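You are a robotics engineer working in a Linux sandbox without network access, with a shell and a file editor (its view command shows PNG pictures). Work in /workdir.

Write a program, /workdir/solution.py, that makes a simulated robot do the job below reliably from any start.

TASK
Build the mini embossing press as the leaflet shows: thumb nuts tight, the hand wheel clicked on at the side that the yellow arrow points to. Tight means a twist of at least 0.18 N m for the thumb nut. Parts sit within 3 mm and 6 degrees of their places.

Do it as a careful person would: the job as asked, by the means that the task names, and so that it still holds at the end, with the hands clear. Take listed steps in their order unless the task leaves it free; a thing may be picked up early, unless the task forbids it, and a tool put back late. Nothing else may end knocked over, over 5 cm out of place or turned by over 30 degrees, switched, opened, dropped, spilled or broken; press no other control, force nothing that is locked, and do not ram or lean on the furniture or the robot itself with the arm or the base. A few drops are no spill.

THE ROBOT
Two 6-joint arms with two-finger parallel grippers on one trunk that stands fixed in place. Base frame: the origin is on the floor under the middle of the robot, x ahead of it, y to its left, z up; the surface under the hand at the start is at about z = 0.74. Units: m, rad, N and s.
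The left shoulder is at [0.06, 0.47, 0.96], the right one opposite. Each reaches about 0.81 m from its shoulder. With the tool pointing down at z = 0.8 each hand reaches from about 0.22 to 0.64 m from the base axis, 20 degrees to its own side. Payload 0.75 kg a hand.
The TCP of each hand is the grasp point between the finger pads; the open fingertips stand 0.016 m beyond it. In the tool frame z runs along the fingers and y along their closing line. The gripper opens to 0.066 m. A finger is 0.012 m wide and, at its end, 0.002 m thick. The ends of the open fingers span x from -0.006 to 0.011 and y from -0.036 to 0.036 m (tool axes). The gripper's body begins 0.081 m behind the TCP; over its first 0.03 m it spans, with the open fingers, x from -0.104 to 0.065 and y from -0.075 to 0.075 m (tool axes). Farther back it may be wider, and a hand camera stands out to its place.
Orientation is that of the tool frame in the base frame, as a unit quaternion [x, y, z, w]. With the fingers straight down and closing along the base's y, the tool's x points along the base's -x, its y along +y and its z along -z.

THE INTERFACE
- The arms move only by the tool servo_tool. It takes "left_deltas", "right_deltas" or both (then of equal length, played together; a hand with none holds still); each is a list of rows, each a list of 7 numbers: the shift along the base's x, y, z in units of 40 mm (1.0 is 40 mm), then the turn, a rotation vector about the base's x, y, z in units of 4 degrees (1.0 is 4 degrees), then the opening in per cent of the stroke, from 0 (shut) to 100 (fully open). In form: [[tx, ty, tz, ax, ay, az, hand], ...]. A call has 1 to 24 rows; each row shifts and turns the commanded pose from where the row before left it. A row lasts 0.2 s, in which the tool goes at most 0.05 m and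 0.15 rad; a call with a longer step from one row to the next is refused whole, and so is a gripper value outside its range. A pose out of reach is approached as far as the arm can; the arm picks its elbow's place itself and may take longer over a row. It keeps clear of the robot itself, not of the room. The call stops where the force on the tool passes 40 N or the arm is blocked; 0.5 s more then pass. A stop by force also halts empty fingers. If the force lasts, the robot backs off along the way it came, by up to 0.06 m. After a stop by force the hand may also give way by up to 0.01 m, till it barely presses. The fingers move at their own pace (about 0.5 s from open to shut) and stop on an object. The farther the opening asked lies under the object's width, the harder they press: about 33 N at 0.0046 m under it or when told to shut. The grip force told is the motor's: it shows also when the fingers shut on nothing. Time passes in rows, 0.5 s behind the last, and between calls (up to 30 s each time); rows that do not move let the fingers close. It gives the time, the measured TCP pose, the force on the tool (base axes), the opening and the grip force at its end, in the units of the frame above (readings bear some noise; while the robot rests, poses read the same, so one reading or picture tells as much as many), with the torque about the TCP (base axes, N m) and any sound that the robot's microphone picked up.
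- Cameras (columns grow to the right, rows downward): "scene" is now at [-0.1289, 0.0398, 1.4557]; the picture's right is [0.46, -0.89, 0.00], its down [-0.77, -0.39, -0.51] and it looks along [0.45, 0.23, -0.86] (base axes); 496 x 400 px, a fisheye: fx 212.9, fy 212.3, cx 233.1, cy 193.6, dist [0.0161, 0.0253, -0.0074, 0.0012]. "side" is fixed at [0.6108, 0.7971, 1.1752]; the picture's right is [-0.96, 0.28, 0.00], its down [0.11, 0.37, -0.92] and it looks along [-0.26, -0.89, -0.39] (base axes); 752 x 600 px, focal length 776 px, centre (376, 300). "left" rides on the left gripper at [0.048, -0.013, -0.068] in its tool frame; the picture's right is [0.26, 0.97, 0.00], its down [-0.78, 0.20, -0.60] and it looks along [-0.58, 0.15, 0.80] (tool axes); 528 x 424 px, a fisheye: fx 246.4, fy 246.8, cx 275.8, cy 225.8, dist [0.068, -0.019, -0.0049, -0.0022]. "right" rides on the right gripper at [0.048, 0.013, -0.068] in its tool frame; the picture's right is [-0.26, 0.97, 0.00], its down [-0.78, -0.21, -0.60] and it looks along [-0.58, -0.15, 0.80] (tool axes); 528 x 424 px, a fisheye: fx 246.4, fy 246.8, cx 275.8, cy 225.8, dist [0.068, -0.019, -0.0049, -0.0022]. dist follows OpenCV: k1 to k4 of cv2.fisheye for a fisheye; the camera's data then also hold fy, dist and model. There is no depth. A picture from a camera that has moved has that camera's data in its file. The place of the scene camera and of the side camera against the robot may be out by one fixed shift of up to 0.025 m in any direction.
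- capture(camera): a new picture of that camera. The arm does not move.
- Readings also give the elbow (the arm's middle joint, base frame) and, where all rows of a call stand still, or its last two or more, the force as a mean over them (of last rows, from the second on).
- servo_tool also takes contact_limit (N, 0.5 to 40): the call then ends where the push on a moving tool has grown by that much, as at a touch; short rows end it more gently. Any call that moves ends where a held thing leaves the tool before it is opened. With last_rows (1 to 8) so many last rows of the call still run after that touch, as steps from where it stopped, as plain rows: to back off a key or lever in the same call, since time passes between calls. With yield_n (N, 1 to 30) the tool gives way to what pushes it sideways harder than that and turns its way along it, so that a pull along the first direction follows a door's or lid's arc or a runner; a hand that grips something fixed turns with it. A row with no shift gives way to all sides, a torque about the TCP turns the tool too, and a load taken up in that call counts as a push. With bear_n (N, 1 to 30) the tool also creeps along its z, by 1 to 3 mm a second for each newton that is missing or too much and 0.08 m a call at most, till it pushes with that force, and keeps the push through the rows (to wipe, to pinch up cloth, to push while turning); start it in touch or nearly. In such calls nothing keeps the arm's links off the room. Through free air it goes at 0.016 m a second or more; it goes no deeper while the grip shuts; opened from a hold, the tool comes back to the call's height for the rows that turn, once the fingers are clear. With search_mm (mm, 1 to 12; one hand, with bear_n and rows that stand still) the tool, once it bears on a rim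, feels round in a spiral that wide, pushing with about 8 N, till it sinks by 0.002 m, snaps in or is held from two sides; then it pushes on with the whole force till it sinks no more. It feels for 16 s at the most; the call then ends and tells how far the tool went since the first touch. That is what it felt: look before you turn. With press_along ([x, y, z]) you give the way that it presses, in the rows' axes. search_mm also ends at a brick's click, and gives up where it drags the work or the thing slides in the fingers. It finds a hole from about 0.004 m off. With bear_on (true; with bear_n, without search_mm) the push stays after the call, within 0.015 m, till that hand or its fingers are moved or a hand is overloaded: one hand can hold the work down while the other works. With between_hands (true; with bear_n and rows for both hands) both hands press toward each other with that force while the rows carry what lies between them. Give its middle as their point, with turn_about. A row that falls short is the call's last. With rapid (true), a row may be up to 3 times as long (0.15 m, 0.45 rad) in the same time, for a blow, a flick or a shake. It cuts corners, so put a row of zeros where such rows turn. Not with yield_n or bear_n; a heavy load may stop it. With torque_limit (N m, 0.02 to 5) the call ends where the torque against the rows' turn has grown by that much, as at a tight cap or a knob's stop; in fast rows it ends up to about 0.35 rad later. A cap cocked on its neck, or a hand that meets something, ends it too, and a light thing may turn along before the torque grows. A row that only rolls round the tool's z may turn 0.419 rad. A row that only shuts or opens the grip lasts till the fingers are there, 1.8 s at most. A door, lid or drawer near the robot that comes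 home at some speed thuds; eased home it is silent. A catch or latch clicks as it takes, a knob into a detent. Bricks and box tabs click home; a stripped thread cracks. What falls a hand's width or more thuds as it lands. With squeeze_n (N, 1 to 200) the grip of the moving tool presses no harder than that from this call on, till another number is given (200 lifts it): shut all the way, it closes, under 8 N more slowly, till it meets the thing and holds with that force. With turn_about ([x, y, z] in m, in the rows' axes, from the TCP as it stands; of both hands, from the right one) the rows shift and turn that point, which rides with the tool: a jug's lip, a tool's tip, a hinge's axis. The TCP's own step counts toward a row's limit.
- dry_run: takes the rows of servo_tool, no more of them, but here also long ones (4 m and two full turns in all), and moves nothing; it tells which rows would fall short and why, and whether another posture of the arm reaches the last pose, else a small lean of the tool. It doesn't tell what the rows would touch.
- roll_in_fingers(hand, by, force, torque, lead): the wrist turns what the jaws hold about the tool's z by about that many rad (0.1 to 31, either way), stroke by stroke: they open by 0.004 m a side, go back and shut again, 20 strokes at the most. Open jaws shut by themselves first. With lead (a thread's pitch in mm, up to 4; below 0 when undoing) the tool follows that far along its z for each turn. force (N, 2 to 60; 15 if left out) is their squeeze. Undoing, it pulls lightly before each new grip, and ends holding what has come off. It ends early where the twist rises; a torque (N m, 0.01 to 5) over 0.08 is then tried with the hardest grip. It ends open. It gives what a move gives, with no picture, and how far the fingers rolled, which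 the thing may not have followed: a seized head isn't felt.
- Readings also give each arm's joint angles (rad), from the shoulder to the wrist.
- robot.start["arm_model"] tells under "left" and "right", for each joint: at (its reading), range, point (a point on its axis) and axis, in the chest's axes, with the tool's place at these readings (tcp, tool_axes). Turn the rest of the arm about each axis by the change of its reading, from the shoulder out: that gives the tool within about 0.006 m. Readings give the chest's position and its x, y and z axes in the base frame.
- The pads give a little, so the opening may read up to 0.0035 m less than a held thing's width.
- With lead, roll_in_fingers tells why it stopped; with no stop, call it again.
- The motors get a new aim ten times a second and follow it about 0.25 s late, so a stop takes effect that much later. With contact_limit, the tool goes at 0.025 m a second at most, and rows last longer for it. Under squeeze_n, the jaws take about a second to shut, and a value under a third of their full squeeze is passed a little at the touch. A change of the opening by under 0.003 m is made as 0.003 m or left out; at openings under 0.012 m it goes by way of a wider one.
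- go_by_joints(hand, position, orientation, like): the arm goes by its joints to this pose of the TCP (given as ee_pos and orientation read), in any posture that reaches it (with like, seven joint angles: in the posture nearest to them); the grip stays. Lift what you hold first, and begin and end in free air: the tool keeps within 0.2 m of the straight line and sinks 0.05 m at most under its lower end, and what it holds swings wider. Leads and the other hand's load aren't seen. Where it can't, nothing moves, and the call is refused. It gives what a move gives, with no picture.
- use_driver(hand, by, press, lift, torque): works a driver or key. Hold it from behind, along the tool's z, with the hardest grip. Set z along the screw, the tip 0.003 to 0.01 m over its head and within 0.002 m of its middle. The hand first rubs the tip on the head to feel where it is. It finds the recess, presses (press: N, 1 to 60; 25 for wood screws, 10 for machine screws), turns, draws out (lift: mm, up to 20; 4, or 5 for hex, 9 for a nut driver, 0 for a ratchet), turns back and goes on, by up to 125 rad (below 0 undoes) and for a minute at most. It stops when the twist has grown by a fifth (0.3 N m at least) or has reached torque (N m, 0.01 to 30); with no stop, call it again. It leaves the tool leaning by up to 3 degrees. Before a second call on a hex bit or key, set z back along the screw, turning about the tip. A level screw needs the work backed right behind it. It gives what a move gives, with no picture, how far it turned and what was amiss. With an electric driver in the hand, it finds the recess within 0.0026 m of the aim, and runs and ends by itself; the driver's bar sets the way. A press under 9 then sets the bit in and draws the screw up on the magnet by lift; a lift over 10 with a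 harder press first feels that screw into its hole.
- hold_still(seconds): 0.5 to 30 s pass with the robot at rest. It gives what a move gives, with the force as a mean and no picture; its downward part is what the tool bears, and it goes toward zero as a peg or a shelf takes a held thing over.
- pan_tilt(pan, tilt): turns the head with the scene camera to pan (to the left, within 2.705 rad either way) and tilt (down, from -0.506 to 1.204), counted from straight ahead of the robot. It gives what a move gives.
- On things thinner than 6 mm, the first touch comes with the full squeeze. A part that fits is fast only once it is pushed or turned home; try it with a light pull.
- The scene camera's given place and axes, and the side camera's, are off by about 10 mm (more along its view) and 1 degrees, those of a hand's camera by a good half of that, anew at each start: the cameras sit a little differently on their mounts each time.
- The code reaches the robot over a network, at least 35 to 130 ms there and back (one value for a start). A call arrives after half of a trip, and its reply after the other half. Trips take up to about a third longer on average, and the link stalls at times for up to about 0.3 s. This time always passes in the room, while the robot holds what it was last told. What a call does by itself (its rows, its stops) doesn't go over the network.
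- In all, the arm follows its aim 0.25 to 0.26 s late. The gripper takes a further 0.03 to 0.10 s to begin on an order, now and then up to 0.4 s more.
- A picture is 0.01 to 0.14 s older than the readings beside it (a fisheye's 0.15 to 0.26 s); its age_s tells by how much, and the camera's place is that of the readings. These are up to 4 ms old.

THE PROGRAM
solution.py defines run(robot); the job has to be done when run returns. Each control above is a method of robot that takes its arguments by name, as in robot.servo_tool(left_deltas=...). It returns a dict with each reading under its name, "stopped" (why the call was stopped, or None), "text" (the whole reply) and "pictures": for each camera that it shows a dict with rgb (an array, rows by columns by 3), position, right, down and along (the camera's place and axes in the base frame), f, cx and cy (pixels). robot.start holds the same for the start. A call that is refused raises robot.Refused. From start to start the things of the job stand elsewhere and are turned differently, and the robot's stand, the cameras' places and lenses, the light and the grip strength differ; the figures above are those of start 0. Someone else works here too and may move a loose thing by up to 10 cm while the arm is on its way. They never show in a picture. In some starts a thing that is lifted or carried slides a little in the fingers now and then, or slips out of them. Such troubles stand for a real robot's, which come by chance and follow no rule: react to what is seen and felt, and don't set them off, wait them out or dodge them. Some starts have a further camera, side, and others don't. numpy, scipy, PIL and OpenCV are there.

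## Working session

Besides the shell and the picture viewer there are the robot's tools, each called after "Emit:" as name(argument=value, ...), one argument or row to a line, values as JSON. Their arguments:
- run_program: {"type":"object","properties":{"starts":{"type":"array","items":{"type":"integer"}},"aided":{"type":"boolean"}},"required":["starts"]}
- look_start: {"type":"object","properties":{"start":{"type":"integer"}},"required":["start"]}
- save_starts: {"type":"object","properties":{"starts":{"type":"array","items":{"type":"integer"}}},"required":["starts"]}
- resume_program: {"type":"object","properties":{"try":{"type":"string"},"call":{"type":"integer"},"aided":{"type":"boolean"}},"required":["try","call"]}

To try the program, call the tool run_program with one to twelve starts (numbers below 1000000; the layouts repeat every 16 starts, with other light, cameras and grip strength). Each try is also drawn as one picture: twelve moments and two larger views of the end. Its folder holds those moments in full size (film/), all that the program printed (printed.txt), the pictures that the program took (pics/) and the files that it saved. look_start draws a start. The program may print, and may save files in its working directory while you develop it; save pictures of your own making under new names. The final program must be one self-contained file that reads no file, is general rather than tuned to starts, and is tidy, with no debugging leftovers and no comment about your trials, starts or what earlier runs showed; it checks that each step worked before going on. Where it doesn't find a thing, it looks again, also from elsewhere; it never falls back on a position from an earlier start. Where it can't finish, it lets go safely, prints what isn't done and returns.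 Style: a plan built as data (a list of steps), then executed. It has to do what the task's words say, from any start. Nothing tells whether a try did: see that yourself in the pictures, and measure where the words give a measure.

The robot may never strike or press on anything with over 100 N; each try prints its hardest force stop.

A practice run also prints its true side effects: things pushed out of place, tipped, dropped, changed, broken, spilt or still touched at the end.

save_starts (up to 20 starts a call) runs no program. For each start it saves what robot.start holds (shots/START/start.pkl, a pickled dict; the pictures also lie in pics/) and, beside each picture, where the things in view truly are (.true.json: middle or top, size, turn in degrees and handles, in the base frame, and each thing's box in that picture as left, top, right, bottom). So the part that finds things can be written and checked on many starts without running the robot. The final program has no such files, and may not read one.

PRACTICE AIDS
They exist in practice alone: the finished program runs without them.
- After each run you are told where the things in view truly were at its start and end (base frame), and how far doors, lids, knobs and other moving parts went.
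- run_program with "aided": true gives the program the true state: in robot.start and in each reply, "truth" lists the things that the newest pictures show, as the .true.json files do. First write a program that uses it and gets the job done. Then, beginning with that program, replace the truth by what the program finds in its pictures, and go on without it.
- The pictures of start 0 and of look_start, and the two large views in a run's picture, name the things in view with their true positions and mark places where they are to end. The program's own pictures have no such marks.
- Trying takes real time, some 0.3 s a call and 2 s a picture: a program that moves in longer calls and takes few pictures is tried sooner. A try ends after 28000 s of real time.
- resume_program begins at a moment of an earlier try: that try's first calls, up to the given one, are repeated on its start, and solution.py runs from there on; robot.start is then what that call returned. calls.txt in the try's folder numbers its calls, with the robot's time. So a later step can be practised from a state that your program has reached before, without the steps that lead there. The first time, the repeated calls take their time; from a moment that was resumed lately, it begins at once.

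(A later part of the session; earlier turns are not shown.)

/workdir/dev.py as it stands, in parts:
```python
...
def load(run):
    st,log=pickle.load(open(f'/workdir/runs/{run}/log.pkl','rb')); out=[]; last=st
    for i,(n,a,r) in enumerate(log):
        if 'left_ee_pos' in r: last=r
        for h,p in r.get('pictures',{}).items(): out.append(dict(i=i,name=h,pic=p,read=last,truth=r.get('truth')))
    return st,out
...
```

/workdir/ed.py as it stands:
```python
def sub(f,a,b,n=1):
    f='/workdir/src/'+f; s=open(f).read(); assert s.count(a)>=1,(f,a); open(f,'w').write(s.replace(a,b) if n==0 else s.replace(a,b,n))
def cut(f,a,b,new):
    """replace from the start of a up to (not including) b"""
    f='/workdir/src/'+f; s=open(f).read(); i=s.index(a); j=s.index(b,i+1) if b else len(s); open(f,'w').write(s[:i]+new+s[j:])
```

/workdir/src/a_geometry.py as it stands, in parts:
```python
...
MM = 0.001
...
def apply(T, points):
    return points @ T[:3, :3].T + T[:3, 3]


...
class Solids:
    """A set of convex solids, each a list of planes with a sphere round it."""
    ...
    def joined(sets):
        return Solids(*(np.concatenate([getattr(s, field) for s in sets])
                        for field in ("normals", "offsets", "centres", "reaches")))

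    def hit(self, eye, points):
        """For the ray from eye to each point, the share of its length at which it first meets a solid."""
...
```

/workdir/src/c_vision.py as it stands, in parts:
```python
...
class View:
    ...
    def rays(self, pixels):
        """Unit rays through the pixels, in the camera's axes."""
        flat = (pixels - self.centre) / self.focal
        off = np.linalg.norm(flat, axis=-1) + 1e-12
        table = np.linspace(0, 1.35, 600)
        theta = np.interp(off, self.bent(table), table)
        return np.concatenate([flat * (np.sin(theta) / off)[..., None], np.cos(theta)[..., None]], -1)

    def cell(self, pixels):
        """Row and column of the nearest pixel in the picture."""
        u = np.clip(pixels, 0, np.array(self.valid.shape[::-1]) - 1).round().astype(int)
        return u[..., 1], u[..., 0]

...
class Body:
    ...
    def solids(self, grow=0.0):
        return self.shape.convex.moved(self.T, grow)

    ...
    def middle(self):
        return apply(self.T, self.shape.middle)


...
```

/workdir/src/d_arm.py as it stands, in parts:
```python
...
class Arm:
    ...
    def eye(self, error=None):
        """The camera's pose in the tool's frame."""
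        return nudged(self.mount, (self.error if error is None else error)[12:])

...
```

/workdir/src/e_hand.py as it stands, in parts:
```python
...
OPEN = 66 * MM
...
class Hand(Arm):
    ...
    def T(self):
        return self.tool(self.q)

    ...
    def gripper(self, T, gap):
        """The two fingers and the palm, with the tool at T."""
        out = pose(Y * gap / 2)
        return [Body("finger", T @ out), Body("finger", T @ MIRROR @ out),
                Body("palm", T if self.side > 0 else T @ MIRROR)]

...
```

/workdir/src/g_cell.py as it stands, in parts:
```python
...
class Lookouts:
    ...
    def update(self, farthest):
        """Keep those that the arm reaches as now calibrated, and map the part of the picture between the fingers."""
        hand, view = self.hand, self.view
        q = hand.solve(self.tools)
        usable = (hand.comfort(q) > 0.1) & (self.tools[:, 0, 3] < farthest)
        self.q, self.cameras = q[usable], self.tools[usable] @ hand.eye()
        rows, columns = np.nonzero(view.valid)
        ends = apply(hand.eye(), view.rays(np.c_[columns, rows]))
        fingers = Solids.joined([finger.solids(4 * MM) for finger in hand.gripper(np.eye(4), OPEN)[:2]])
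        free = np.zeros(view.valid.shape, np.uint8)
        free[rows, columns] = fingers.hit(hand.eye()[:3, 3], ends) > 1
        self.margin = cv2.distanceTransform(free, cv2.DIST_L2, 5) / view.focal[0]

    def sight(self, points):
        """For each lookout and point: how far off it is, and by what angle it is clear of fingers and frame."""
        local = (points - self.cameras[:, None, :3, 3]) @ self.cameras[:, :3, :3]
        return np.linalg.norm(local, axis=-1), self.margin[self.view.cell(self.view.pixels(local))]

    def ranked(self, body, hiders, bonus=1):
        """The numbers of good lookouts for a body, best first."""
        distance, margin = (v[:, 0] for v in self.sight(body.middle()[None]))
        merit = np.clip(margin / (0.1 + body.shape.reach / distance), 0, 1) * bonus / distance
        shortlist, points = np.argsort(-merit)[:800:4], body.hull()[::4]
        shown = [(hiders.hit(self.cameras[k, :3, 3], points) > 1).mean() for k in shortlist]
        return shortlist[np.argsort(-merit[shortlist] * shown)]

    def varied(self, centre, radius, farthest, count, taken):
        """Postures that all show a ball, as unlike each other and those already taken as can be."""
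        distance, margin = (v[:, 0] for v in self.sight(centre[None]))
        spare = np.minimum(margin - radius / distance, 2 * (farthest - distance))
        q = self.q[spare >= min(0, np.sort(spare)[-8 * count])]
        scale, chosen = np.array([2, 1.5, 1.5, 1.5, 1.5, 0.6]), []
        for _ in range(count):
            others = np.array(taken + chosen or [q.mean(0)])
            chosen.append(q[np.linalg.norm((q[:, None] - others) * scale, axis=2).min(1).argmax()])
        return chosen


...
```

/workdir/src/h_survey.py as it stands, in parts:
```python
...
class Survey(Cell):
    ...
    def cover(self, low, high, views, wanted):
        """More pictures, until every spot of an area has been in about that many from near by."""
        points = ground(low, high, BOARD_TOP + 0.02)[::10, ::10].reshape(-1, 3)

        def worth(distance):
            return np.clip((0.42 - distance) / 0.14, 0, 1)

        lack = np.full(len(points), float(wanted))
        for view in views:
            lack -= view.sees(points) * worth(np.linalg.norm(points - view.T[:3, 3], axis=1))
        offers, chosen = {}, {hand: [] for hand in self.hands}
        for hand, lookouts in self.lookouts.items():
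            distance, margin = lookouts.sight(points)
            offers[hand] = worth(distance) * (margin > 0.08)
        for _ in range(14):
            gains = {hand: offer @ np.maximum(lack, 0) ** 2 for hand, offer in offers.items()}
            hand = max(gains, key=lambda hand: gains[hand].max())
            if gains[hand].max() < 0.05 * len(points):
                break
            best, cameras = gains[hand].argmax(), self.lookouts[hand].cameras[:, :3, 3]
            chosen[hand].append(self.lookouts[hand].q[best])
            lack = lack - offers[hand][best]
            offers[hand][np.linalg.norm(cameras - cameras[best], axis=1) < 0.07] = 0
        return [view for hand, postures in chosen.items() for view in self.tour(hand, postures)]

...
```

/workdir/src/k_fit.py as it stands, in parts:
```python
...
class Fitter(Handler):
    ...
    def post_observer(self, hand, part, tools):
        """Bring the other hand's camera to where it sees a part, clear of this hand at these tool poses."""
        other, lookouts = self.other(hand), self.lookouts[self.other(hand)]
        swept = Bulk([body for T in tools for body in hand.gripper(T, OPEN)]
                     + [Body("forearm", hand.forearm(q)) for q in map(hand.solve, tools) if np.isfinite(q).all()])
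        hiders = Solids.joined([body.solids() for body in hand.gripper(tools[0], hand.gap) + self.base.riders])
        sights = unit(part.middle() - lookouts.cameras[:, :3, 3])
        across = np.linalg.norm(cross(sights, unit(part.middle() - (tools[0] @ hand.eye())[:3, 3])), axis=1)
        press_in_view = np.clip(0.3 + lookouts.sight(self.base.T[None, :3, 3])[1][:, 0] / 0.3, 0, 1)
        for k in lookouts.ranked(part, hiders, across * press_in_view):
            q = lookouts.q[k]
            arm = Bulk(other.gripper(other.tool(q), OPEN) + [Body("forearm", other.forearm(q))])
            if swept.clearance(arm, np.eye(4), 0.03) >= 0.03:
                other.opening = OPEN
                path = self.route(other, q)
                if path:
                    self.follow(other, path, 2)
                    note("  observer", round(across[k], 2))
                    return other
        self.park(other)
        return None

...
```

```bash
cd /workdir; cat dry.py ed.py dev.py lg.py pv.py; ls runs | tail -30; du -sh runs; df -h . | tail -1; free -m
```

```text
from dev import *
import dev
class Dry(Builder):
    def play(self,rows,still=1,**o):
        for h,r in rows.items():
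            self.robot.t+=0.2*(len(r)+still)+0.6
            assert np.isfinite(np.array(r)).all()
            if h.opening<h.gap and not h.load and self.step.kind in('nut','wheel') and h.gap>15*MM and (h.opening>0 or getattr(h,'held',0)): h.q=np.r_[h.q[:5],h.want[5]]
            else: h.q=h.want
            h.twist=np.array([0,0,.4*(self.step.action=='tighten' or 'torque_limit' in o)]); h.carry()
        self.robot.log.append((0,0,collections.defaultdict(int)))
    def set_fingers(self,h,op,squeeze=200):
        h.held=op<20*MM; h.opening=op; h.gap=op if op>20*MM else getattr(self,'w',25*MM)
    def pinch(self,hop): self.w=hop.width-1.5*MM; Builder.pinch(self,hop)
    def snap(self,h): return None
    def measure(self,*a): pass
    def locate(self,*a): pass
    def take_stock(self,*a): pass
    def inspect(self,b): return []
def dry(c,first=1,show=False):
    L=[]
    def nt(*a):
        if a[0] in ('STEP','DRAW','TROUBLE','  brace'): L.append(a)
    dev.note=nt; globals()['note']=nt
    c.robot.log=[]; c.robot.t=0; out=[]
    for step in PLAN[first:]:
        c.step=step; L.clear(); t=time.time()
        try: c.attempt(step)
        except Trouble as e:
            out.append(f'{step.kind} FAIL {e}'); 
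            if show: print(traceback.format_exc()[-500:])
            for h in c.hands: h.load=None; h.opening=h.gap=OPEN
            if step.travel and c.loose(step.kind): c.mount(c.loose(step.kind)[0],step)
            continue
        out.append(step.kind[:3]+':'+';'.join(','.join(x[0]+x[-2:].lstrip('t') for x in a[3])+f' {a[4]:.1f}' if a[0]=='STEP' else (str(np.round(a[1][:2]*1000))+str(a[2]) if a[0]=='DRAW' else 'brace'+str(a[1] is not None)) for a in L)+(f'[{time.time()-t:.0f}s]' if time.time()-t>12 else ''))
    return '|'.join(o for o in out if len(o)>4)+f' t={c.robot.t:.0f}'
def views_of(c):
    V=[]
    for i,(k,a,r) in enumerate(c.log[:c.n]):
        if k=='capture' and a['camera'] in HANDS:
            h=c.hands[HANDS.index(a['camera'])]; v=View(r['pictures'][a['camera']],h); v.gap=OPEN; hide(v); V.append(v)
    return V
if __name__=='__main__':
  for run in sys.argv[1:]:
    run,_,label=run.partition(':'); label=int(label or 1)
    c=offline(run,label,Dry)
    if run<'021':
        V=views_of(c); c.things=[t for t in c.things if t.kind!='nut']; c.things+=find('nut',4,V,c.low,c.high,c.besides())
    print(run,dry(c,label,False),flush=True)
def sub(f,a,b,n=1):
    f='/workdir/src/'+f; s=open(f).read(); assert s.count(a)>=1,(f,a); open(f,'w').write(s.replace(a,b) if n==0 else s.replace(a,b,n))
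def cut(f,a,b,new):
    """replace from the start of a up to (not including) b"""
    f='/workdir/src/'+f; s=open(f).read(); i=s.index(a); j=s.index(b,i+1) if b else len(s); open(f,'w').write(s[:i]+new+s[j:])
# development helpers
import pickle, time, glob, sys, json, os
for f in sorted(glob.glob('/workdir/src/*.py')):
    if os.path.basename(f)[0] in os.environ.get('MODS','abcdefghijklmnop'): exec(compile(open(f).read(),f,'exec'))
np.set_printoptions(precision=2,suppress=True,linewidth=200)
from PIL import Image
def load(run):
    st,log=pickle.load(open(f'/workdir/runs/{run}/log.pkl','rb')); out=[]; last=st
    for i,(n,a,r) in enumerate(log):
        if 'left_ee_pos' in r: last=r
        for h,p in r.get('pictures',{}).items(): out.append(dict(i=i,name=h,pic=p,read=last,truth=r.get('truth')))
    return st,out
def draw(view,sightings,scale=2,box=None,flip=True):
    im=cv2.resize(view.image.astype(np.uint8),None,fx=scale,fy=scale,interpolation=cv2.INTER_CUBIC)
    def P(u): return tuple(int(round(v)) for v in ((u+0.5)*scale-0.5)*16)
    for s in sightings:
        if s.view is not view or s.body is None or not len(s.k): continue
        e=s.errors()[0]; U=view.project(apply(s.body.T,s.place))
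        for u,f,w,r in zip(U,s.found,s.strength,e):
            ok=abs(r)<1.2 and w>0.3
            cv2.circle(im,P(u),int(16*scale*0.28),(0,255,0) if ok else (255,0,0),-1,cv2.LINE_AA,4)
    if box is not None:
        (x,y),h=box; x,y,h=int(x*scale),int(y*scale),int(h*scale); im=cv2.copyMakeBorder(im,h*2,h*2,h*2,h*2,cv2.BORDER_CONSTANT)[max(y+h,0):y+3*h,max(x+h,0):x+3*h]
    return np.ascontiguousarray(im[::-1,::-1]) if flip else im
def mont(ims,cols,out,size=None,labels=None):
    if size: ims=[cv2.resize(i,(size,int(size*i.shape[0]/i.shape[1])),interpolation=cv2.INTER_AREA) for i in ims]
    h=max(i.shape[0] for i in ims); w=max(i.shape[1] for i in ims); W=np.zeros((h*((len(ims)+cols-1)//cols),w*cols,3),np.uint8)
    for n,i in enumerate(ims):
        i=i.copy()
        if labels: cv2.putText(i,str(labels[n]),(3,14),0,0.45,(255,255,0),1,cv2.LINE_AA)
        W[n//cols*h:n//cols*h+i.shape[0],n%cols*w:n%cols*w+i.shape[1]]=i
    Image.fromarray(W).save(out)
def zoom(view,body,sightings,size=390,margin=1.15):
    U=view.project(apply(body.T,body.shape.hull)); U=U[view.valid[view.cell(U)]]
    if not len(U): return np.zeros((size,size,3),np.uint8)
    c=(U.min(0)+U.max(0))/2; h=max((U.max(0)-U.min(0)).max()/2*margin,20)
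    return cv2.resize(draw(view,sightings,max(2,int(np.ceil(size/2/h))),(c,h)),(size,size),interpolation=cv2.INTER_AREA)
def greymask(v):
    s=cv2.GaussianBlur(v.image,(0,0),1.5)+4
    g=(np.abs(np.log(s[...,0]/s[...,2])-0.08)<0.2)&(np.abs(np.log(s[...,1]/s[...,2]))<0.15)&(s.mean(2)>60)
    return cv2.erode(g.astype(np.uint8),np.ones((5,5)))>0
STARTS=(0,2,3,4,5,6,7,8,11,13,14,15)
def survey(s):
    st,P=load(f'009_start{s}'); H={h:Hand(st,h) for h in HANDS}; V=[]
    for p in P:
        h=H[p['name']]; h.read(p['read']); V.append(View(p['pic'],h)); V[-1].gap=h.gap
    return st,H,V
NAMES={'side frame':'frame','bearing block':'block','feed bed':'bed','rubber roller':'rubber','steel roller':'steel','top bridge':'bridge','thumb nut':'nut','hand wheel':'wheel','grey project board':'board','press base':'base'}
def score(ss):
    a=np.sum([s.support() for s in ss]+[(0,0,0)],0); return a[0]/(a[1]+1e-9),a[0]
def gripper(T,gap,name):
    M=np.diag([1.,-1,1,1]); f=pose(Y*gap/2)
    return [Body('finger',T@f),Body('finger',T@M@f),Body('palm',T if name=='left' else T@M)]
def hide(v,grow=1*MM):
    v.hiders=[b.solids(grow) for b in gripper(v.arm.tool(v.q),v.gap,v.arm.name)[:2]]
def calibrated(s):
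    st,H,V=survey(s); E,B=pickle.load(open(f'/workdir/cal/{s}.pkl','rb'))
    for h,e in zip(H.values(),E): h.error=e
    for v in V: v.T=v.arm.camera(v.q); hide(v)
    return st,H,V,[Body(k,T,sigmas(2*MM,.1)) for k,T in B]
def bestviews(V,b,B,n): return sorted(V,key=lambda v:-Edges(v,b,B).k.size/np.linalg.norm(v.T[:3,3]-b.middle())**2)[:n]

def whiten(H,V,board):
    rng=np.random.default_rng(0); pts=apply(board.T,np.c_[rng.uniform(-.15,.15,1500),rng.uniform(-.32,.32,1500),np.zeros(1500)])
    for h in H.values():
        c=np.concatenate([v.smooth[v.cell(v.project(pts[v.sees(pts)]))] for v in V if v.arm is h]); h.grey=np.median(c,0)
    for v in V: v.sort_colours(v.arm.grey)
def chart(series,title='',w=250,h=170):
    im=np.full((h,w,3),255,np.uint8); al=np.concatenate([np.ravel(s) for s in series]); lo,hi=np.nanmin(al),np.nanmax(al); hi+=1e-9
    y=lambda v:h-8-(v-lo)/(hi-lo)*(h-26)
    if lo<0<hi: cv2.line(im,(0,int(y(0))),(w,int(y(0))),(190,190,190))
    for s,c in zip(series,[(0,0,255),(230,120,0),(0,160,0),(200,0,200),(0,0,0),(0,180,180)]):
        cv2.polylines(im,[np.c_[np.linspace(4,w-4,len(s)),y(np.array(s))].astype(np.int32)],False,c,1,cv2.LINE_AA)
    cv2.putText(im,f'{title} {lo:.1f}..{hi:.1f}',(3,12),0,0.4,(0,0,0),1,cv2.LINE_AA); cv2.rectangle(im,(0,0),(w-1,h-1),(0,0,0)); return im
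exec(open('/workdir/harness.py').read().replace("if __name__!='dev' else None","if 0 else None"))
import pickle,numpy as np,sys
np.set_printoptions(precision=3,suppress=True,linewidth=200)
st,log=pickle.load(open(f'runs/{sys.argv[1]}/log.pkl','rb')); a0,a1=int(sys.argv[2]),int(sys.argv[3]); h=sys.argv[4]
for i,e in enumerate(log):
    if a0<=i<=a1 and e and e[0]!='capture':
        n,a,r=e
        print(i,{k[:7]:(len(v) if isinstance(v,list) else v) for k,v in a.items()},np.array(r[h+'_ee_pos'])*1000,round(r[h+'_joint angles'][6],2),np.array(r[h+'_moment']),np.array(r[h+'_wrist_force']),r[h+'_finger_gap'],r[h+'_grip_force'],round(r['t'],1))
# pv.py run i j k ... : montage of the pictures of these calls
import pickle,sys,numpy as np,cv2
from PIL import Image
st,log=pickle.load(open(f'runs/{sys.argv[1]}/log.pkl','rb')); ims=[]
for i in map(int,sys.argv[2:]):
    while log[i][0]!='capture': i+=1
    p=list(log[i][2]['pictures'].values())[0]; im=np.ascontiguousarray(np.array(p['rgb'],np.uint8)[::-1,::-1]); cv2.putText(im,f"{i} {log[i][1]['camera']}",(3,16),0,0.55,(255,255,0),1,cv2.LINE_AA); ims.append(cv2.resize(im,(528,424)))
cols=min(len(ims),3 if len(ims)!=4 else 2); W=np.zeros((424*((len(ims)+cols-1)//cols),528*cols,3),np.uint8)
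for n,im in enumerate(ims): W[n//cols*424:n//cols*424+424,n%cols*528:n%cols*528+528]=im
Image.fromarray(W).save('v/a.png')
013_start15
014_start0
014_start11
014_start7
014_start8
015_start0
015_start11
015_start13
015_start15
015_start8
016_start0
016_start11
016_start15
016_start6
017_start11
018_start11
019_start11
020_start11
021_start32
021_start33
021_start34
021_start35
021_start36
021_start37
021_start38
021_start39
021_start40
021_start42
021_start45
021_start47
4.3G	runs
/dev/vda        252G  5.8G   76G   8% /
               total        used        free      shared  buff/cache   available
Mem:            3984         365        3634          13         216        3618
Swap:              0           0           0
```

```bash
cd /workdir; ls runs/021_start36; grep -n "MARK" runs/021_start36/notes.txt; awk '/MARK 11 /,/MARK 12 /' runs/021_start36/notes.txt | cut -c1-200
```

```text
calls.txt
film
film.png
log.pkl
notes.txt
pics
printed.txt
solution.py
states.pkl
1:MARK 1 48 110.8 cpu 38 17:58
24:MARK 2 82 210.6 cpu 48 18:04
61:MARK 3 129 304.3 cpu 50 18:09
89:MARK 4 166 366.7 cpu 52 18:11
116:MARK 5 205 443.3 cpu 55 18:13
140:MARK 6 240 513.6 cpu 65 18:15
163:MARK 7 271 567.7 cpu 68 18:17
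187:MARK 8 304 627.1 cpu 71 18:19
228:MARK 9 391 815.8 cpu 91 18:23
257:MARK 10 429 878.5 cpu 93 18:25
281:MARK 11 462 934.3 cpu 96 18:27
331:MARK 12 552 1110.0 cpu 100 18:36
396:MARK 13 666 1341.4 cpu 103 18:45
444:MARK 14 755 1513.0 cpu 107 18:51
512:MARK 15 875 1749.4 cpu 118 18:59
539:MARK 16 909 1798.7 cpu 119 19:02
575:MARK 17 952 1859.6 cpu 120 19:05
618:MARK 18 1043 2016.7 cpu 126 19:11
646:MARK 19 1077 2066.0 cpu 127 19:13
675:MARK 20 1114 2124.2 cpu 130 19:16
676:MARK end 1116 2132.3 cpu 130 19:16
MARK 11 462 934.3 cpu 96 18:27
STEP nut (-27, -48, 95.5) ['right0'] 0.31 934 462
  locate nut 0.88 0.88 [ 0.3   0.37 -0.07] [ 0.58 -1.09  0.01] False
   trim [-1.24 -1.12 -3.56] [-0.3   0.05  0.29]
   trim [-0.1   0.08  2.82] [-0.13 -0.13  0.36]
   trim [0.26 1.26 1.43] [ 0.49 -0.62 -0.22]
  locate nut 0.88 0.88 [-0.23 -0.24  0.2 ] [ 0.33 -0.47  0.  ] False
   trim [-1.27 -1.37 -1.71] [-0.08  0.23  0.17]
   trim [ 0.27 -0.28  0.78] [-0.1   0.22  0.15]
  gap 23.8 25.6
  locate nut 0.83 0.83 [0.32 0.59 1.1 ] [-0.06 -0.02 -0.  ] False
  locate nut 0.78 0.78 [0.02 0.08 0.37] [-0.11  0.16  0.  ] False
  measure 1 0.79 [0.8  0.79] [ 0.07 -0.04  0.04] [ 0.02 -0.11 -0.  ] [-0.76 -0.73 -0.34]
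   trim [-0.86  1.27  0.54] [-0.07  0.13  0.17]
  measure 1 0.76 [0.79 0.76] [0.28 0.05 0.25] [ 0.12 -0.27  0.  ] [ 0.17 -0.04  0.2 ]
   swoop 1.22 [1.44 0.47 9.11] [ 0.15 -0.48 -0.14]
   swoop 1.57 [-2.04  0.07  7.56] [-0.17  0.05 -0.  ]
   swoop 0.38 [-0.49  0.12 12.36] [ 0.09 -0.14  0.08]
   swoop 0.85 [ 1.08 -0.05 10.74] [ 0.33 -0.2  -0.02]
   dip [ 0.65 -0.69  4.97] [ 0.11 -0.24  0.01]
  pulled [-1.04 -0.82  0.41]
  measure 1 0.75 [0.81 0.75] [-0.49 -1.9   0.63] [-0.17  0.39 -0.01] [-1.03 -0.91  0.07]
   trim [ 1.08 -2.43  2.72] [ 1.88 -0.14 -0.  ]
   trim [ 0.8 -1.2  0.3] [ 1.22 -0.13  0.01]
  stroke [ 0.37 -0.92  4.7 ] [0.3  0.34 9.45] [ 0.17 -0.24  0.06] 24.3 2.6
  measure 1 0.78 [0.8  0.78] [ 0.18 -0.6  -0.24] [-0.06  0.69 -0.01] [-0.01  0.49  0.07]
   trim [-1.05  0.47  2.  ] [ 1.66 -0.64  0.  ]
   trim [-0.61 -0.03 -0.58] [ 1.19 -0.5  -0.23]
  stroke [ 0.12 -0.92  3.62] [ 0.37  0.11 10.24] [ 0.06 -0.11  0.05] 24.3 2.59
  measure 1 0.79 [0.79 0.81] [ 0.13 -1.25  0.68] [ 0.44  1.01 -0.01] [-0.32 -0.39  0.87]
   trim [-1.41  0.11  1.39] [ 0.96 -0.75 -0.  ]
   trim [-1.34  0.03  0.09] [ 1.   -0.67 -0.08]
   trim [-1.33 -0.05 -0.2 ] [ 0.9  -0.7  -0.42]
  stroke [-0.04 -0.88  2.47] [ 0.58  0.24 11.02] [ 0.09 -0.04  0.02] 24.3 2.6
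  measure 1 0.78 [0.79 0.78] [ 0.28 -0.68 -0.03] [ 0.61 -0.15 -0.  ] [ 0.46  0.2  -0.25]
   trim [-0.36  0.64  1.52] [ 1.3  -0.55 -0.  ]
  stroke [ 0.23 -0.9   1.96] [0.64 0.35 8.57] [ 0.21 -0.27  0.08] 24.3 2.61
  measure 1 0.77 [0.78 0.77] [ 0.56 -0.68 -0.45] [ 0.8   0.14 -0.  ] [ 0.2   0.04 -0.81]
   trim [ 0.35 -0.01  1.22] [-0.12  0.03  0.24]
  stroke [ 0.48 -0.8   1.49] [0.85 0.69 9.11] [-0.1  -0.09  0.04] 24.3 2.6
  measure 1 0.72 [0.78 0.72] [-0.13 -0.76  1.03] [ 0.21  1.21 -0.01] [-0.04  0.36  1.73]
   trim [-0.51  0.74  2.97] [0.35 0.2  0.  ]
   trim [ 0.06 -0.8  -1.49] [ 0.29 -0.12  0.06]
  stroke [-0.28 -0.98 -0.02] [-0.56  0.11 10.1 ] [-0.29  0.    0.08] 24.2 2.59
  measure 1 0.78 [0.78 0.79] [ 0.04 -1.21 -2.48] [ 0.23 -0.92  0.01] [-0.37 -0.4  -1.81]
   trim [-0.37 -0.72  1.35] [ 0.13  0.1  -0.  ]
   STOPPED 548 stopped in row 9 (right hand): the torque grew by the amount asked; the commanded pose is now the measured one
  stroke [ 0.3  -0.88 -0.74] [-5.38  0.02  8.71] [ 0.19 -0.16 -0.08] 23.7 -0.87
  measure 1 0.7 [0.7  0.82] [-0.12 -0.86 -0.59] [ 0.44 -0.01  0.  ] [ 0.9  -0.38  0.71]
  seated [-0.25 -0.34 -1.03] [ 0.11 -0.02  0.93]
MARK 12 552 1110.0 cpu 100 18:36
```

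```bash
cd /workdir; grep -l roll_in_fingers runs/*/calls.txt; grep -h roll_in_fingers runs/*/calls.txt | cut -c1-260 | head -20; cat t55.py t58.py | head -60
```

```text
runs/016_start15/calls.txt
498 1036.5 s roll_in_fingers
504 1075.3 s roll_in_fingers
import pickle,numpy as np,sys
np.set_printoptions(precision=1,suppress=True,linewidth=200)
for s in (34,35,36,37,39,40,42,45):
    st,log=pickle.load(open(f'runs/021_start{s}/log.pkl','rb')); R=[]
    for i,e in enumerate(log):
        if e and e[1].get('squeeze_n')==14:
            h='left' if 'left_deltas' in e[1] else 'right'
            j=i-1
            while log[j][0]!='servo_tool': j-=1
            seq=[j,i,i+1]; k=i+2
            while 'torque_limit' in log[k+1][1]: k+=1
            seq+=[k,k+1,k+2,k+3]
            if any(log[m][0]!='servo_tool' for m in seq) or log[k][2]['stopped']: continue
            P=np.array([log[m][2][h+'_ee_pos'] for m in seq])*1000
            F=[log[m][2][h+'_wrist_force'][2] for m in seq]
            R.append(np.r_[np.diff(P[:,2]),np.linalg.norm(np.diff(P[:,:2],axis=0),axis=1),F[2],F[3]])
    R=np.array(R); print(s,len(R),'dz close,lean,roll,ease,open,back',R[:,:6].mean(0),R[:,:6].std(0),'dxy',R[:,6:12].mean(0),'Fz',R[:,12:].mean(0))
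from dev import *
import re
rows=[]
for s in (34,35,36,37,39,40,42,45):
    c=offline(f'021_start{s}',11); log=c.log
    L=[l for l in open(f'runs/021_start{s}/notes.txt') if l.startswith('  stroke')]
    I=[i for i,e in enumerate(log) if e[1].get('squeeze_n')==14]
    if len(I)!=len(L): print(s,len(I),len(L)); continue
    for i,l in zip(I,L):
        v=np.array(re.findall(r'-?\d+\.?\d*',l),float)
        h=c.hands['right_deltas' in log[i][1]]
        k=i+2
        while 'torque_limit' in log[k+1][1]: k+=1
        h.read(log[k][2]); p=apply(h.T,v[3:6]*MM); g2=h.gap
        h.read(log[i-1][2] if log[i-1][0]=='servo_tool' else log[i-2][2]); p0=apply(inv(h.T),p)/MM
        h.read(log[i][2]); p1=apply(inv(h.T),p)/MM
        rows.append((s,h.side,*p0,*p1,h.gap/MM,g2/MM,*v[3:6]))
R=np.array(rows); np.set_printoptions(precision=1)
print(len(R),'before close',R[:,2:5].mean(0),R[:,2:5].std(0),'closed',R[:,5:8].mean(0),R[:,5:8].std(0))
print(R[np.argsort(R[:,5])][[*range(12),*range(-4,0)]])
for s in np.unique(R[:,0]):
  for side in (1,-1):
    m=(R[:,0]==s)&(R[:,1]==side)
    if m.any(): print(s,side,m.sum(),R[m,5:8].mean(0),R[m,5:8].std(0),'end',R[m,10:13].mean(0),R[m,10:13].std(0))
```

```bash
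cd /workdir; awk '/MARK 15 /,/MARK 16 /' runs/021_start36/notes.txt | cut -c1-200; awk '/MARK 15 /,/MARK 16 /' runs/021_start39/notes.txt | cut -c1-200
```

```text
MARK 15 875 1749.4 cpu 118 18:59
  measure 1 0.76 [0.76 0.82] [ 0.4  -0.98 -0.32] [ 0.03 -0.7   0.12] [-0.37 -0.61 -0.59]
   trim [-0.52 -0.54 -2.61] [-0.23 -0.01 -0.14]
   trim [-0.51  0.46  0.96] [-0.02  0.04 -0.05]
  turn -2.577 0.022 [-0.28  0.2   0.15] 24.4 [ 0.47  0.27 10.6 ]
  turn -2.553 0.017 [-0.26  0.23  0.17] 24.4 [ 0.3   0.35 10.52]
  turn -2.54 0.025 [-0.33  0.03  0.27] 24.4 [ 0.31  0.35 10.42]
  turn -2.522 0.027 [-0.11 -0.09  0.19] 24.4 [ 0.2   0.38 10.41]
  turn -2.504 0.029 [-0.36  0.07  0.23] 24.4 [ 0.05  0.22 10.31]
  turn -2.48 0.025 [-0.37  0.09  0.2 ] 24.3 [ 0.05  0.22 10.31]
  turn -2.465 0.03 [-0.33  0.08  0.2 ] 24.3 [-0.06  0.31 10.2 ]
  turn -2.437 0.021 [ 0.19 -0.2   0.11] 24.2 [-0.27  0.27 10.12]
  turn -2.407 0.012 [-0.47  0.02  0.1 ] 23.9 [-0.45  0.32  9.9 ]
  turn -2.373 0.017 [-0.19  0.09  0.11] 23.9 [-0.6   0.4   9.74]
  turn -2.36 0.024 [-0.31  0.06  0.18] 23.8 [-0.78  0.39  9.72]
  turn -2.338 0.022 [-0.3   0.07  0.17] 23.8 [-0.89  0.49  9.62]
  turn -2.321 0.025 [-0.31  0.05  0.19] 23.8 [-0.9   0.49  9.64]
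  turn -2.303 0.028 [-0.21  0.02  0.28] 23.8 [-0.98  0.5   9.54]
  turn -2.286 0.03 [-0.33  0.09  0.27] 23.8 [-1.23  0.18  9.53]
  turn -2.266 0.03 [-0.35  0.08  0.29] 23.8 [-1.23  0.21  9.43]
  turn -2.252 0.036 [-0.27  0.11  0.28] 23.8 [-1.19  0.23  9.41]
  turn -2.23 0.034 [-0.31  0.08  0.3 ] 23.8 [-1.33  0.28  9.34]
  turn -2.208 0.032 [-0.4   0.09  0.34] 23.8 [-1.32  0.31  9.24]
  turn -2.185 0.029 [ 0.14 -0.11  0.23] 23.8 [-1.22  0.23  9.25]
  turn -2.17 0.034 [-0.21  0.02  0.31] 23.8 [-1.2   0.24  9.24]
  turn -2.155 0.039 [-0.06 -0.04  0.31] 23.8 [-1.18  0.38  9.13]
  turn -2.134 0.039 [-0.17 -0.01  0.35] 23.8 [-1.29  0.3   9.14]
MARK 16 909 1798.7 cpu 119 19:02
MARK 15 876 1796.9 cpu 133 18:58
  measure 1 0.67 [0.67 0.76] [ 1.41 -0.87  0.22] [-0.07  0.91  0.09] [ 0.1  -0.   -0.31]
   trim [ 1.16 -0.1  -0.7 ] [-0.21  0.04 -0.61]
  turn -2.591 0.025 [-0.11  0.18  0.17] 24.3 [ 1.88  0.5  12.3 ]
  turn -2.571 0.026 [ 0.12 -0.2   0.28] 24.3 [ 1.88  0.45 12.39]
  turn -2.554 0.028 [ 0.08 -0.18  0.26] 24.3 [ 1.87  0.52 12.29]
  turn -2.531 0.025 [-0.31  0.01  0.18] 24.3 [ 1.78  0.47 12.21]
  turn -2.509 0.023 [ 0.18 -0.19  0.21] 24.3 [ 1.64  0.59 12.21]
  turn -2.482 0.016 [ 0.07 -0.17  0.19] 24.3 [ 1.52  0.51 12.02]
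  turn -2.47 0.024 [ 0.04 -0.19  0.19] 24.3 [ 1.51  0.52 12.05]
  turn -2.443 0.017 [-0.02 -0.1   0.18] 24.3 [ 1.55  0.45 12.02]
  turn -2.42 0.014 [-0.01 -0.05  0.21] 24.2 [ 1.55  0.41 11.91]
  turn -2.404 0.018 [-0.07 -0.09  0.15] 24.2 [ 1.56  0.38 11.91]
  turn -2.383 0.017 [-0.11 -0.03  0.15] 24.2 [ 1.55  0.47 11.83]
  turn -2.358 0.012 [ 0.08 -0.22  0.13] 24.0 [ 1.45  0.43 11.75]
  turn -2.339 0.013 [-0.12  0.18  0.09] 24.0 [ 1.35  0.38 11.44]
  turn -2.308 0.022 [ 0.08 -0.18  0.18] 23.8 [ 1.34  0.45 11.36]
  turn -2.294 0.028 [ 0.08 -0.07  0.2 ] 23.8 [ 1.35  0.43 11.36]
  turn -2.268 0.022 [-0.09 -0.1   0.23] 23.8 [ 1.04  0.36 11.24]
  turn -2.258 0.032 [ 0.06 -0.24  0.33] 23.8 [ 1.04  0.38 11.27]
  turn -2.244 0.038 [-0.36 -0.02  0.3 ] 23.8 [ 0.92  0.37 11.18]
  turn -2.223 0.037 [ 0.14 -0.19  0.34] 23.8 [ 0.95  0.33 11.16]
  turn -2.204 0.038 [ 0.1  -0.12  0.31] 23.8 [ 0.95  0.43 11.18]
  turn -2.186 0.04 [ 0.04 -0.13  0.33] 23.8 [ 0.86  0.41 11.18]
  turn -2.161 0.035 [ 0.13 -0.2   0.24] 23.8 [ 0.79  0.43 11.11]
  turn -2.146 0.04 [ 0.   -0.11  0.3 ] 23.8 [ 0.81  0.39 11.09]
  turn -2.126 0.041 [-0.08 -0.12  0.3 ] 23.8 [ 0.83  0.37 11.09]
  turn -2.109 0.043 [ 0.05 -0.13  0.32] 23.8 [ 0.74  0.59 11.4 ]
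  turn -2.089 0.043 [ 0.12 -0.13  0.36] 23.8 [ 0.76  0.57 11.4 ]
MARK 16 912 1850.5 cpu 134 19:00
```

```bash
cd /workdir; python - <<'E'
import pickle,numpy as np
st,log=pickle.load(open('runs/016_start15/log.pkl','rb'))
for i,e in enumerate(log):
    if e and e[0]=='roll_in_fingers':
        print(i,e[1]); print(e[2]['text'][:700]); j=i-1
        while log[j][0]=='capture': j-=1
        h=e[1]['hand']; print(log[j][2][h+'_ee_pos'],e[2][h+'_ee_pos'])
E
tail -30 runs/016_start15/notes.txt | cut -c1-220
```

```text
497 {'hand': 'right', 'by': 31, 'force': 20, 'torque': 0.3, 'lead': 1}
t: 1036.5
left_ee_pos: [0.3413, -0.0135, 0.9225]
left_orientation: [-0.248, 0.902, -0.344, 0.076]
left_wrist_force: [0.5, -0.7, -0.2]
left_moment: [-0.04, 0.0, -0.03]
left_finger_gap: 0.066
left_grip_force: 0.1
left_joint angles: [1.031, 0.374, 0.0, 1.7, 0.108, 0.351, 1.478]
left_elbow: [0.1449, 0.3289, 1.218]
right_ee_pos: [0.4237, -0.1699, 0.8791]
right_orientation: [0.927, 0.374, 0.033, -0.016]
right_wrist_force: [-4.3, -2.6, 0.0]
right_moment: [0.01, -0.33, 0.02]
right_finger_gap: 0.0244
right_grip_force: 17.6
right_joint angles: [0.686, 0.452, 0.0, 1.552, 0.012, 1.066, 3.054]
right_elbow: [0.2028, -0.353, 1.2039]
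chest position: [-0.0001, -0.0, 0.9601]
chest axes: [[1.0, 0.0, 0.0], [0.0
[0.423, -0.1683, 0.8789] [0.4237, -0.1699, 0.8791]
503 {'hand': 'right', 'by': 31, 'force': 20, 'torque': 0.3, 'lead': 1}
t: 1075.3
left_ee_pos: [0.3412, -0.0135, 0.9222]
left_orientation: [-0.248, 0.902, -0.344, 0.076]
left_wrist_force: [0.4, 0.4, -0.4]
left_moment: [-0.01, 0.0, 0.01]
left_finger_gap: 0.066
left_grip_force: 0.0
left_joint angles: [1.031, 0.374, 0.0, 1.7, 0.108, 0.351, 1.478]
left_elbow: [0.1451, 0.3279, 1.217]
right_ee_pos: [0.4227, -0.1729, 0.8727]
right_orientation: [0.8, 0.6, 0.018, 0.007]
right_wrist_force: [1.0, 1.1, 1.0]
right_moment: [-0.14, 0.16, 0.05]
right_finger_gap: 0.024
right_grip_force: 17.9
right_joint angles: [0.693, 0.475, 0.0, 1.536, -0.016, 1.096, 2.555]
right_elbow: [0.2059, -0.3491, 1.2]
chest position: [-0.0001, -0.0, 0.9601]
chest axes: [[1.0, 0.0, 0.0], [0.0, 1.0, 0.0]
[0.4225, -0.1707, 0.8767] [0.4227, -0.1729, 0.8727]
  nut at [ 0.76 -0.22  5.82] [-0.03 -0.59 63.08]
   trim [0.65 1.16 0.22] [-1.01  0.14 -0.01]
   trim [0.46 1.26 0.01] [-0.95  0.24 -0.16]
   trim [-1.17 -0.51  0.14] [-1.07  0.94 -0.15]
   STOPPED 498 the arm has no room for the strokes
  ROLL t: 1036.5 ['fingers rolled: 4.032', 'strokes: 6', 'stopped: the arm has no room for the strokes']
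  measure [0.19 0.63 0.72 0.33] [ 1.19 -0.47 -0.5 ] [0.52 0.37 0.01] [-0.29 -2.11 -0.47]
  nut at [0.86 0.02 5.19] [ 1.41 -0.06 -0.09]
   trim [-0.66  0.12 -0.64] [-2.2   0.84 -0.01]
   trim [0.33 1.34 2.82] [-1.04 -0.16  0.24]
   trim [0.59 1.25 2.04] [-0.44 -0.41  0.  ]
   STOPPED 504 the arm has no room for the strokes
  ROLL t: 1075.3 ['fingers rolled: 0.052', 'strokes: 3', 'stopped: the arm has no room for the strokes']
  measure [0.25 0.29 0.71 0.23] [0.43 0.12 1.19] [-0.06  0.64 -0.01] [0.35 1.01 0.55]
TROUBLE the nut is not where it should be 506      return getattr(self, step.action)(hops[0], step)            ~~~~~~~~~~~~~~~~~~~~~~~~~~^^^^^^^^^^^^^^^   File "solution.py", line 2114, in screw_on     self.measure(hand,
Traceback (most recent call last):
  File "solution.py", line 2253, in run
    cell.perform(step)
    ~~~~~~~~~~~~^^^^^^
  File "solution.py", line 2203, in perform
    self.take_stock()
    ~~~~~~~~~~~~~~~^^
  File "solution.py", line 1507, in take_stock
    views = self.cover(self.low, self.high, [], 3)
  File "solution.py", line 1424, in cover
    gains = {hand: offer @ np.maximum(lack, 0) ** 2 for hand, offer in offers.items()}
                   ~~~~~~^~~~~~~~~~~~~~~~~~~~~~~~~~
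ValueError: matmul: Input operand 1 does not have enough dimensions (has 0, gufunc core with signature (n?,k),(k,m?)->(n?,m?) requires 1)

MARK end 506 1075.3 cpu 115 16:13
```

```bash
cd /workdir; cat runs/021_start36/printed.txt | head -20 | cut -c1-300; for s in 34 35 36 37 39 40 42 45; do echo "== $s"; awk '/MARK 7 /,/MARK 11 /' runs/021_start$s/notes.txt | grep -E "seated|STEP|stroke" | cut -c1-100 | sed 's/  */ /g' | tr '\n' '|' | cut -c1-1100; echo; done
```

```text
all done
== 34
STEP block (0, -48, 38.2) ['left12', 'right1'] 2.04 966 418|STEP block (0, -48, 38.2) ['right1'] 1.08 1021 439| stroke [-0.04 -0.79 8.01] [ 0.51 -0.63 0.43]| seated [-0.31 -0.12 0.36] [-0.37 -0.69 -0.07]|STEP block (0, 48, 38.2) ['left42'] 1.6 1101 479| stroke [-1.1 2.03 5.36] [-0.61 -0.03 -0.84]| seated [-0.78 0.95 1.81] [ 0.05 -0.02 -0.26]|STEP steel (0, 0, 56.4) ['right1'] 0.02 1183 518| stroke [-0.54 -1.61 1.57] [ 0.49 -0.78 0.3 ]| stroke [0.65 1.21 1.47] [-0.55 -0.04 0.25]| stroke [0.6 1.13 1.53] [-0.08 -0.53 0.27]| seated [0.38 0.99 1.21] [ 1.92 -0.18 0.12]|STEP bridge (0, 0, 78) ['right0'] 0.57 1262 556| stroke [0.58 0.21 0.78] [ 0.29 -0.16 0.43]| seated [0.85 0.01 1.08] [0.8 1.2 0.48]|

== 35
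STEP block (0, -48, 38.2) ['left0', 'right42'] 3.8 700 332|STEP block (0, -48, 38.2) ['right42'] 2.19 756 354| stroke [ 0. -0.96 11.74] [ 1.09 -0.24 0.88]| seated [-0.5 -0.65 0.33] [-0.27 -0.26 0.92]|STEP block (0, 48, 38.2) ['right48'] 4.38 843 397|STEP block (0, 48, 38.2) ['left54'] 3.1 953 450|STEP block (0, 48, 38.2) ['left54'] 2.81 1059 490| stroke [-0.19 0.57 7.5 ] [-0.47 0. -1.05]| seated [-0.34 0.85 -0.03] [-0.42 -0.17 1.2 ]|STEP steel (0, 0, 56.4) ['right6'] 0.03 1140 527| stroke [-0.42 -2.33 3.02] [ 1.31 -0.89 -0.13]| stroke [0.81 1.33 0.3 ] [-0.16 0.56 -0.23]| stroke [0.55 1.1 0.32] [ 0.57 -0.16 -0.14]| seated [ 0.47 1.06 -0.26] [ 0.36 -0.07 -0.22]|STEP bridge (0, 0, 78) ['right0'] 0.44 1198 563| stroke [ 0.69 -0.31 1.63] [ 0.04 -0.24 -0.05]| seated [ 0.78 -0.62 -0.26] [ 0.64 -0.03 0.18]|

== 36
STEP block (0, -48, 38.2) ['left30'] 1.2 568 271| stroke [ 0.4 -1.8 7.81] [1.45 0.05 0.29]| seated [-0.21 0.03 -0.27] [0.31 0.28 0.16]|STEP block (0, 48, 38.2) ['left42'] 3.84 627 304|STEP block (0, 48, 38.2) ['left54'] 2.2 731 351| stroke [-0.66 0.62 9.99] [-0.65 -0.04 -0.82]| seated [-0.68 0.35 0.45] [-0.66 -0.58 -0.05]|STEP steel (0, 0, 56.4) ['right11'] 0.06 816 391| stroke [-0.2 -1.64 -0.23] [ 0.68 -0.53 0.62]| stroke [ 0.54 1.82 -0.31] [-0.24 -0.03 0.06]| stroke [ 0.54 1.82 -0.21] [-0.24 -0.03 0.06]| seated [ 0.15 1.13 -0.41] [ 1.18 -0.02 0.02]|STEP bridge (0, 0, 78) ['right60'] 1.21 878 429| stroke [ 0.52 0.1 -0.04] [ 0.66 -0.51 0.14]| seated [ 0.38 0.61 -0.06] [ 0.07 -0.02 0.24]|

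== 37
STEP block (0, -48, 38.2) ['left0'] 0.89 992 441| stroke [ 2.47 -0.64 6.57] [0.61 0.17 0.3 ]| seated [ 0.28 -0.27 0.19] [ 0.15 -0.18 -0.08]|STEP block (0, 48, 38.2) ['left42', 'left24'] 3.1 1178 520|STEP block (0, 48, 38.2) ['left24'] 1.2 1237 544| stroke [0.03 1.48 9.86] [-0.44 -0.26 -0.81]| seated [-0.23 0.39 -0.43] [ 1.81 -0.59 0.29]|STEP steel (0, 0, 56.4) ['right43'] 0.94 1314 581| stroke [-0.53 -1.22 0.59] [ 0.76 -0.61 0.9 ]| stroke [ 0.57 2.91 -0.02] [-0.93 -0.24 -0.43]| stroke [-0.12 2.31 0.4 ] [ 0.04 -0.67 0.68]| seated [-0.13 0.82 0.17] [0.55 0.21 0.87]|STEP bridge (0, 0, 78) ['right54'] 2.61 1374 614| stroke [-0.18 -0.26 -0.18] [ 0.07 0.27 -0. ]| seated [-0.4 -0.06 -0.34] [0.24 0.17 0.1 ]|

== 39
STEP block (0, -48, 38.2) ['left18'] 1.16 713 329| stroke [ 0. -1.31 8.05] [0.6 0.34 0.29]| seated [ 0.19 0.07 -0. ] [-0.2 1.26 -0.22]|STEP block (0, 48, 38.2) ['left54'] 2.8 783 366| stroke [0.33 0.34 8.82] [-0.28 -0.18 -0.67]| seated [-0.32 0.29 0.64] [-0.14 -0.55 0.46]|STEP steel (0, 0, 56.4) ['right11'] 0.06 865 403| stroke [-0.71 -1.17 1.26] [ 0.55 -0.68 0.52]| stroke [ 0.12 1.94 -0.33] [-1.26 0.28 0.02]| stroke [-0.04 1.68 -0.35] [-0.15 -0.38 0.14]| seated [-0.6 1.1 -0.31] [ 0. 0.03 -0.08]|STEP bridge (0, 0, 78) ['right66'] 1.19 924 438| stroke [0.89 0.87 0.33] [ 0.09 0.03 -0.28]| seated [ 0.43 0.71 -0.29] [-0.22 0.54 -0.58]|

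== 40
STEP block (0, -48, 38.2) ['right1'] 0.95 576 268| stroke [-1.07 -0.44 9.56] [ 0.36 -0.73 0.28]| seated [-0.21 -0.43 2.09] [ 2.24 -0.18 -0.38]|STEP block (0, 48, 38.2) ['left42', 'right6'] 2.61 646 307|STEP block (0, 48, 38.2) ['right0'] 0.9 685 328| stroke [0.66 1.31 7.98] [-0.31 0.21 -0.17]| seated [ 0.23 0.39 -0. ] [ 0.15 -0.11 0.84]|STEP steel (0, 0, 56.4) ['right6'] 0.04 758 366| stroke [-0.25 -2.02 1.89] [ 0.58 -0.51 0.21]| stroke [1.06 1.26 1.51] [-0.55 0.32 0.13]| stroke [0.21 0.9 1.85] [ 0.25 -0.35 0.05]| seated [0.6 0.71 1.2 ] [-1.34 -0.08 0.03]|STEP bridge (0, 0, 78) ['right0'] 0.43 818 402| stroke [0.07 0.18 1.69] [ 0.15 -0.03 -0.11]| seated [-0.2 0.04 0.83] [-0.7 0.62 -0. ]|

== 42
STEP block (0, -48, 38.2) ['left30'] 1.08 592 258| stroke [ 0.58 -1.28 7.24] [0.64 0.12 0.22]| seated [ 0.53 -0.56 0.44] [ 0.69 -0.26 -1.13]|STEP block (0, 48, 38.2) ['left1'] 0.95 672 296| stroke [-0.1 1.54 6.17] [-0.57 -0.27 -0.78]| seated [-0.12 0.11 0.13] [-1.55 -0.61 -0.58]|STEP steel (0, 0, 56.4) ['right12'] 0.13 760 336| stroke [-0.28 -1.8 0.19] [ 0.48 -0.81 0.17]| stroke [ 0.56 1.66 -0.02] [-0.88 -0.06 -0.06]| stroke [0.44 1.58 0.19] [-0.16 -0.47 0.06]| seated [-0.32 0.44 0.01] [ 0.73 0.01 -0.07]|STEP bridge (0, 0, 78) ['right12'] 1.26 824 370| stroke [ 0.53 0.04 -0.32] [ 0.04 -0.16 -0.06]| seated [ 0.21 0.5 -0.18] [-0.07 -0.89 -0.27]|

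== 45
STEP block (0, -48, 38.2) ['right0'] 0.88 806 387| stroke [-0.71 -1.09 8.19] [ 0.15 -0.48 0.14]| seated [-0.87 0.28 0.17] [ 1.28 -0.55 1.14]|STEP block (0, 48, 38.2) ['left18'] 1.12 875 425| stroke [-0.48 0.66 7.61] [-0.69 -0.66 -0.88]| seated [ 0.44 0.69 -0.59] [-0.15 -0.68 0.09]|STEP steel (0, 0, 56.4) ['right0'] 0.02 954 465| stroke [-0.5 -1.52 1.95] [ 0.66 -0.29 0.11]| stroke [0.54 1.98 1.1 ] [-0.74 0.55 0.12]| stroke [0.53 1.79 1.25] [ 0.02 -0. -0.13]| seated [0.08 0.48 1. ] [ 2.21 0.02 -0.16]|STEP bridge (0, 0, 78) ['right6'] 0.66 1006 498|STEP bridge (0, 0, 78) ['right6'] 0.66 1092 539| stroke [0.61 0.31 1.15] [ 0.05 -0.19 0.11]| seated [ 0.09 -0.4 0.63] [ 1.29 -0.09 -0.1 ]|
```

```bash
cd /workdir; cat > e2.py <<'E'
from ed import *
cut('g_cell.py','''        rows, columns = np.nonzero(view.valid)''','''    def ranked(''','''        fingers = Solids.joined([finger.solids(4 * MM) for finger in hand.gripper(np.eye(4), OPEN)[:2]])
        free = np.zeros(view.valid.shape, np.uint8)
        for pixels in np.array_split(np.argwhere(view.valid), 30):
            ends = apply(hand.eye(), view.rays(pixels[:, ::-1]))
            free[tuple(pixels.T)] = fingers.hit(hand.eye()[:3, 3], ends) > 1
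        self.margin = cv2.distanceTransform(free, cv2.DIST_L2, 5) / view.focal[0]

    def sight(self, point):
        """For each lookout: how far off a point is, and by what angle it is clear of fingers and frame."""
        local = np.einsum("ki,kij->kj", point - self.cameras[:, :3, 3], self.cameras[:, :3, :3])
        return np.linalg.norm(local, axis=-1), self.margin[self.view.cell(self.view.pixels(local))]

''')
sub('g_cell.py','(v[:, 0] for v in self.sight(body.middle()[None]))','self.sight(body.middle())')
sub('g_cell.py','(v[:, 0] for v in self.sight(centre[None]))','self.sight(centre)')
sub('k_fit.py','lookouts.sight(self.base.T[None, :3, 3])[1][:, 0]','lookouts.sight(self.base.T[:3, 3])[1]')
sub('h_survey.py','''            distance, margin = lookouts.sight(points)
            offers[hand] = worth(distance) * (margin > 0.08)
''','''            offers[hand] = np.array([worth(distance) * (margin > 0.08)
                                     for distance, margin in map(lookouts.sight, points)], np.float32).T
''')
E
python e2.py; grep -n "sight(" src/*.py; export OMP_NUM_THREADS=1; python t59.py 021_start36
```

```text
src/g_cell.py:35:    def sight(self, point):
src/g_cell.py:42:        distance, margin = self.sight(body.middle())
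src/g_cell.py:50:        distance, margin = self.sight(centre)
src/k_fit.py:49:        press_in_view = np.clip(0.3 + lookouts.sight(self.base.T[:3, 3])[1] / 0.3, 0, 1)
import 88
init 130 130
adjust 187 187 10
adjust 187 187 10
adjust 187 187 10
adjust 187 187 11
calibrate 187 187 11
cover 200 225 12
adjust 234 242 13
find_board 234 242 13
find_lacking 243 243 32
adjust 244 244 34
board 0.0; base 0.01; cradles 0.0; leaflet 0.02; frame 0.02; frame 0.01; bed 0.03; bed 0.03; bridge 0.01; wheel 0.02; nut 0.02; nut 0.02; nut 0.01; nut 0.02; block 0.01; block 0.02; rubber 0.01; steel 0.02; 
```

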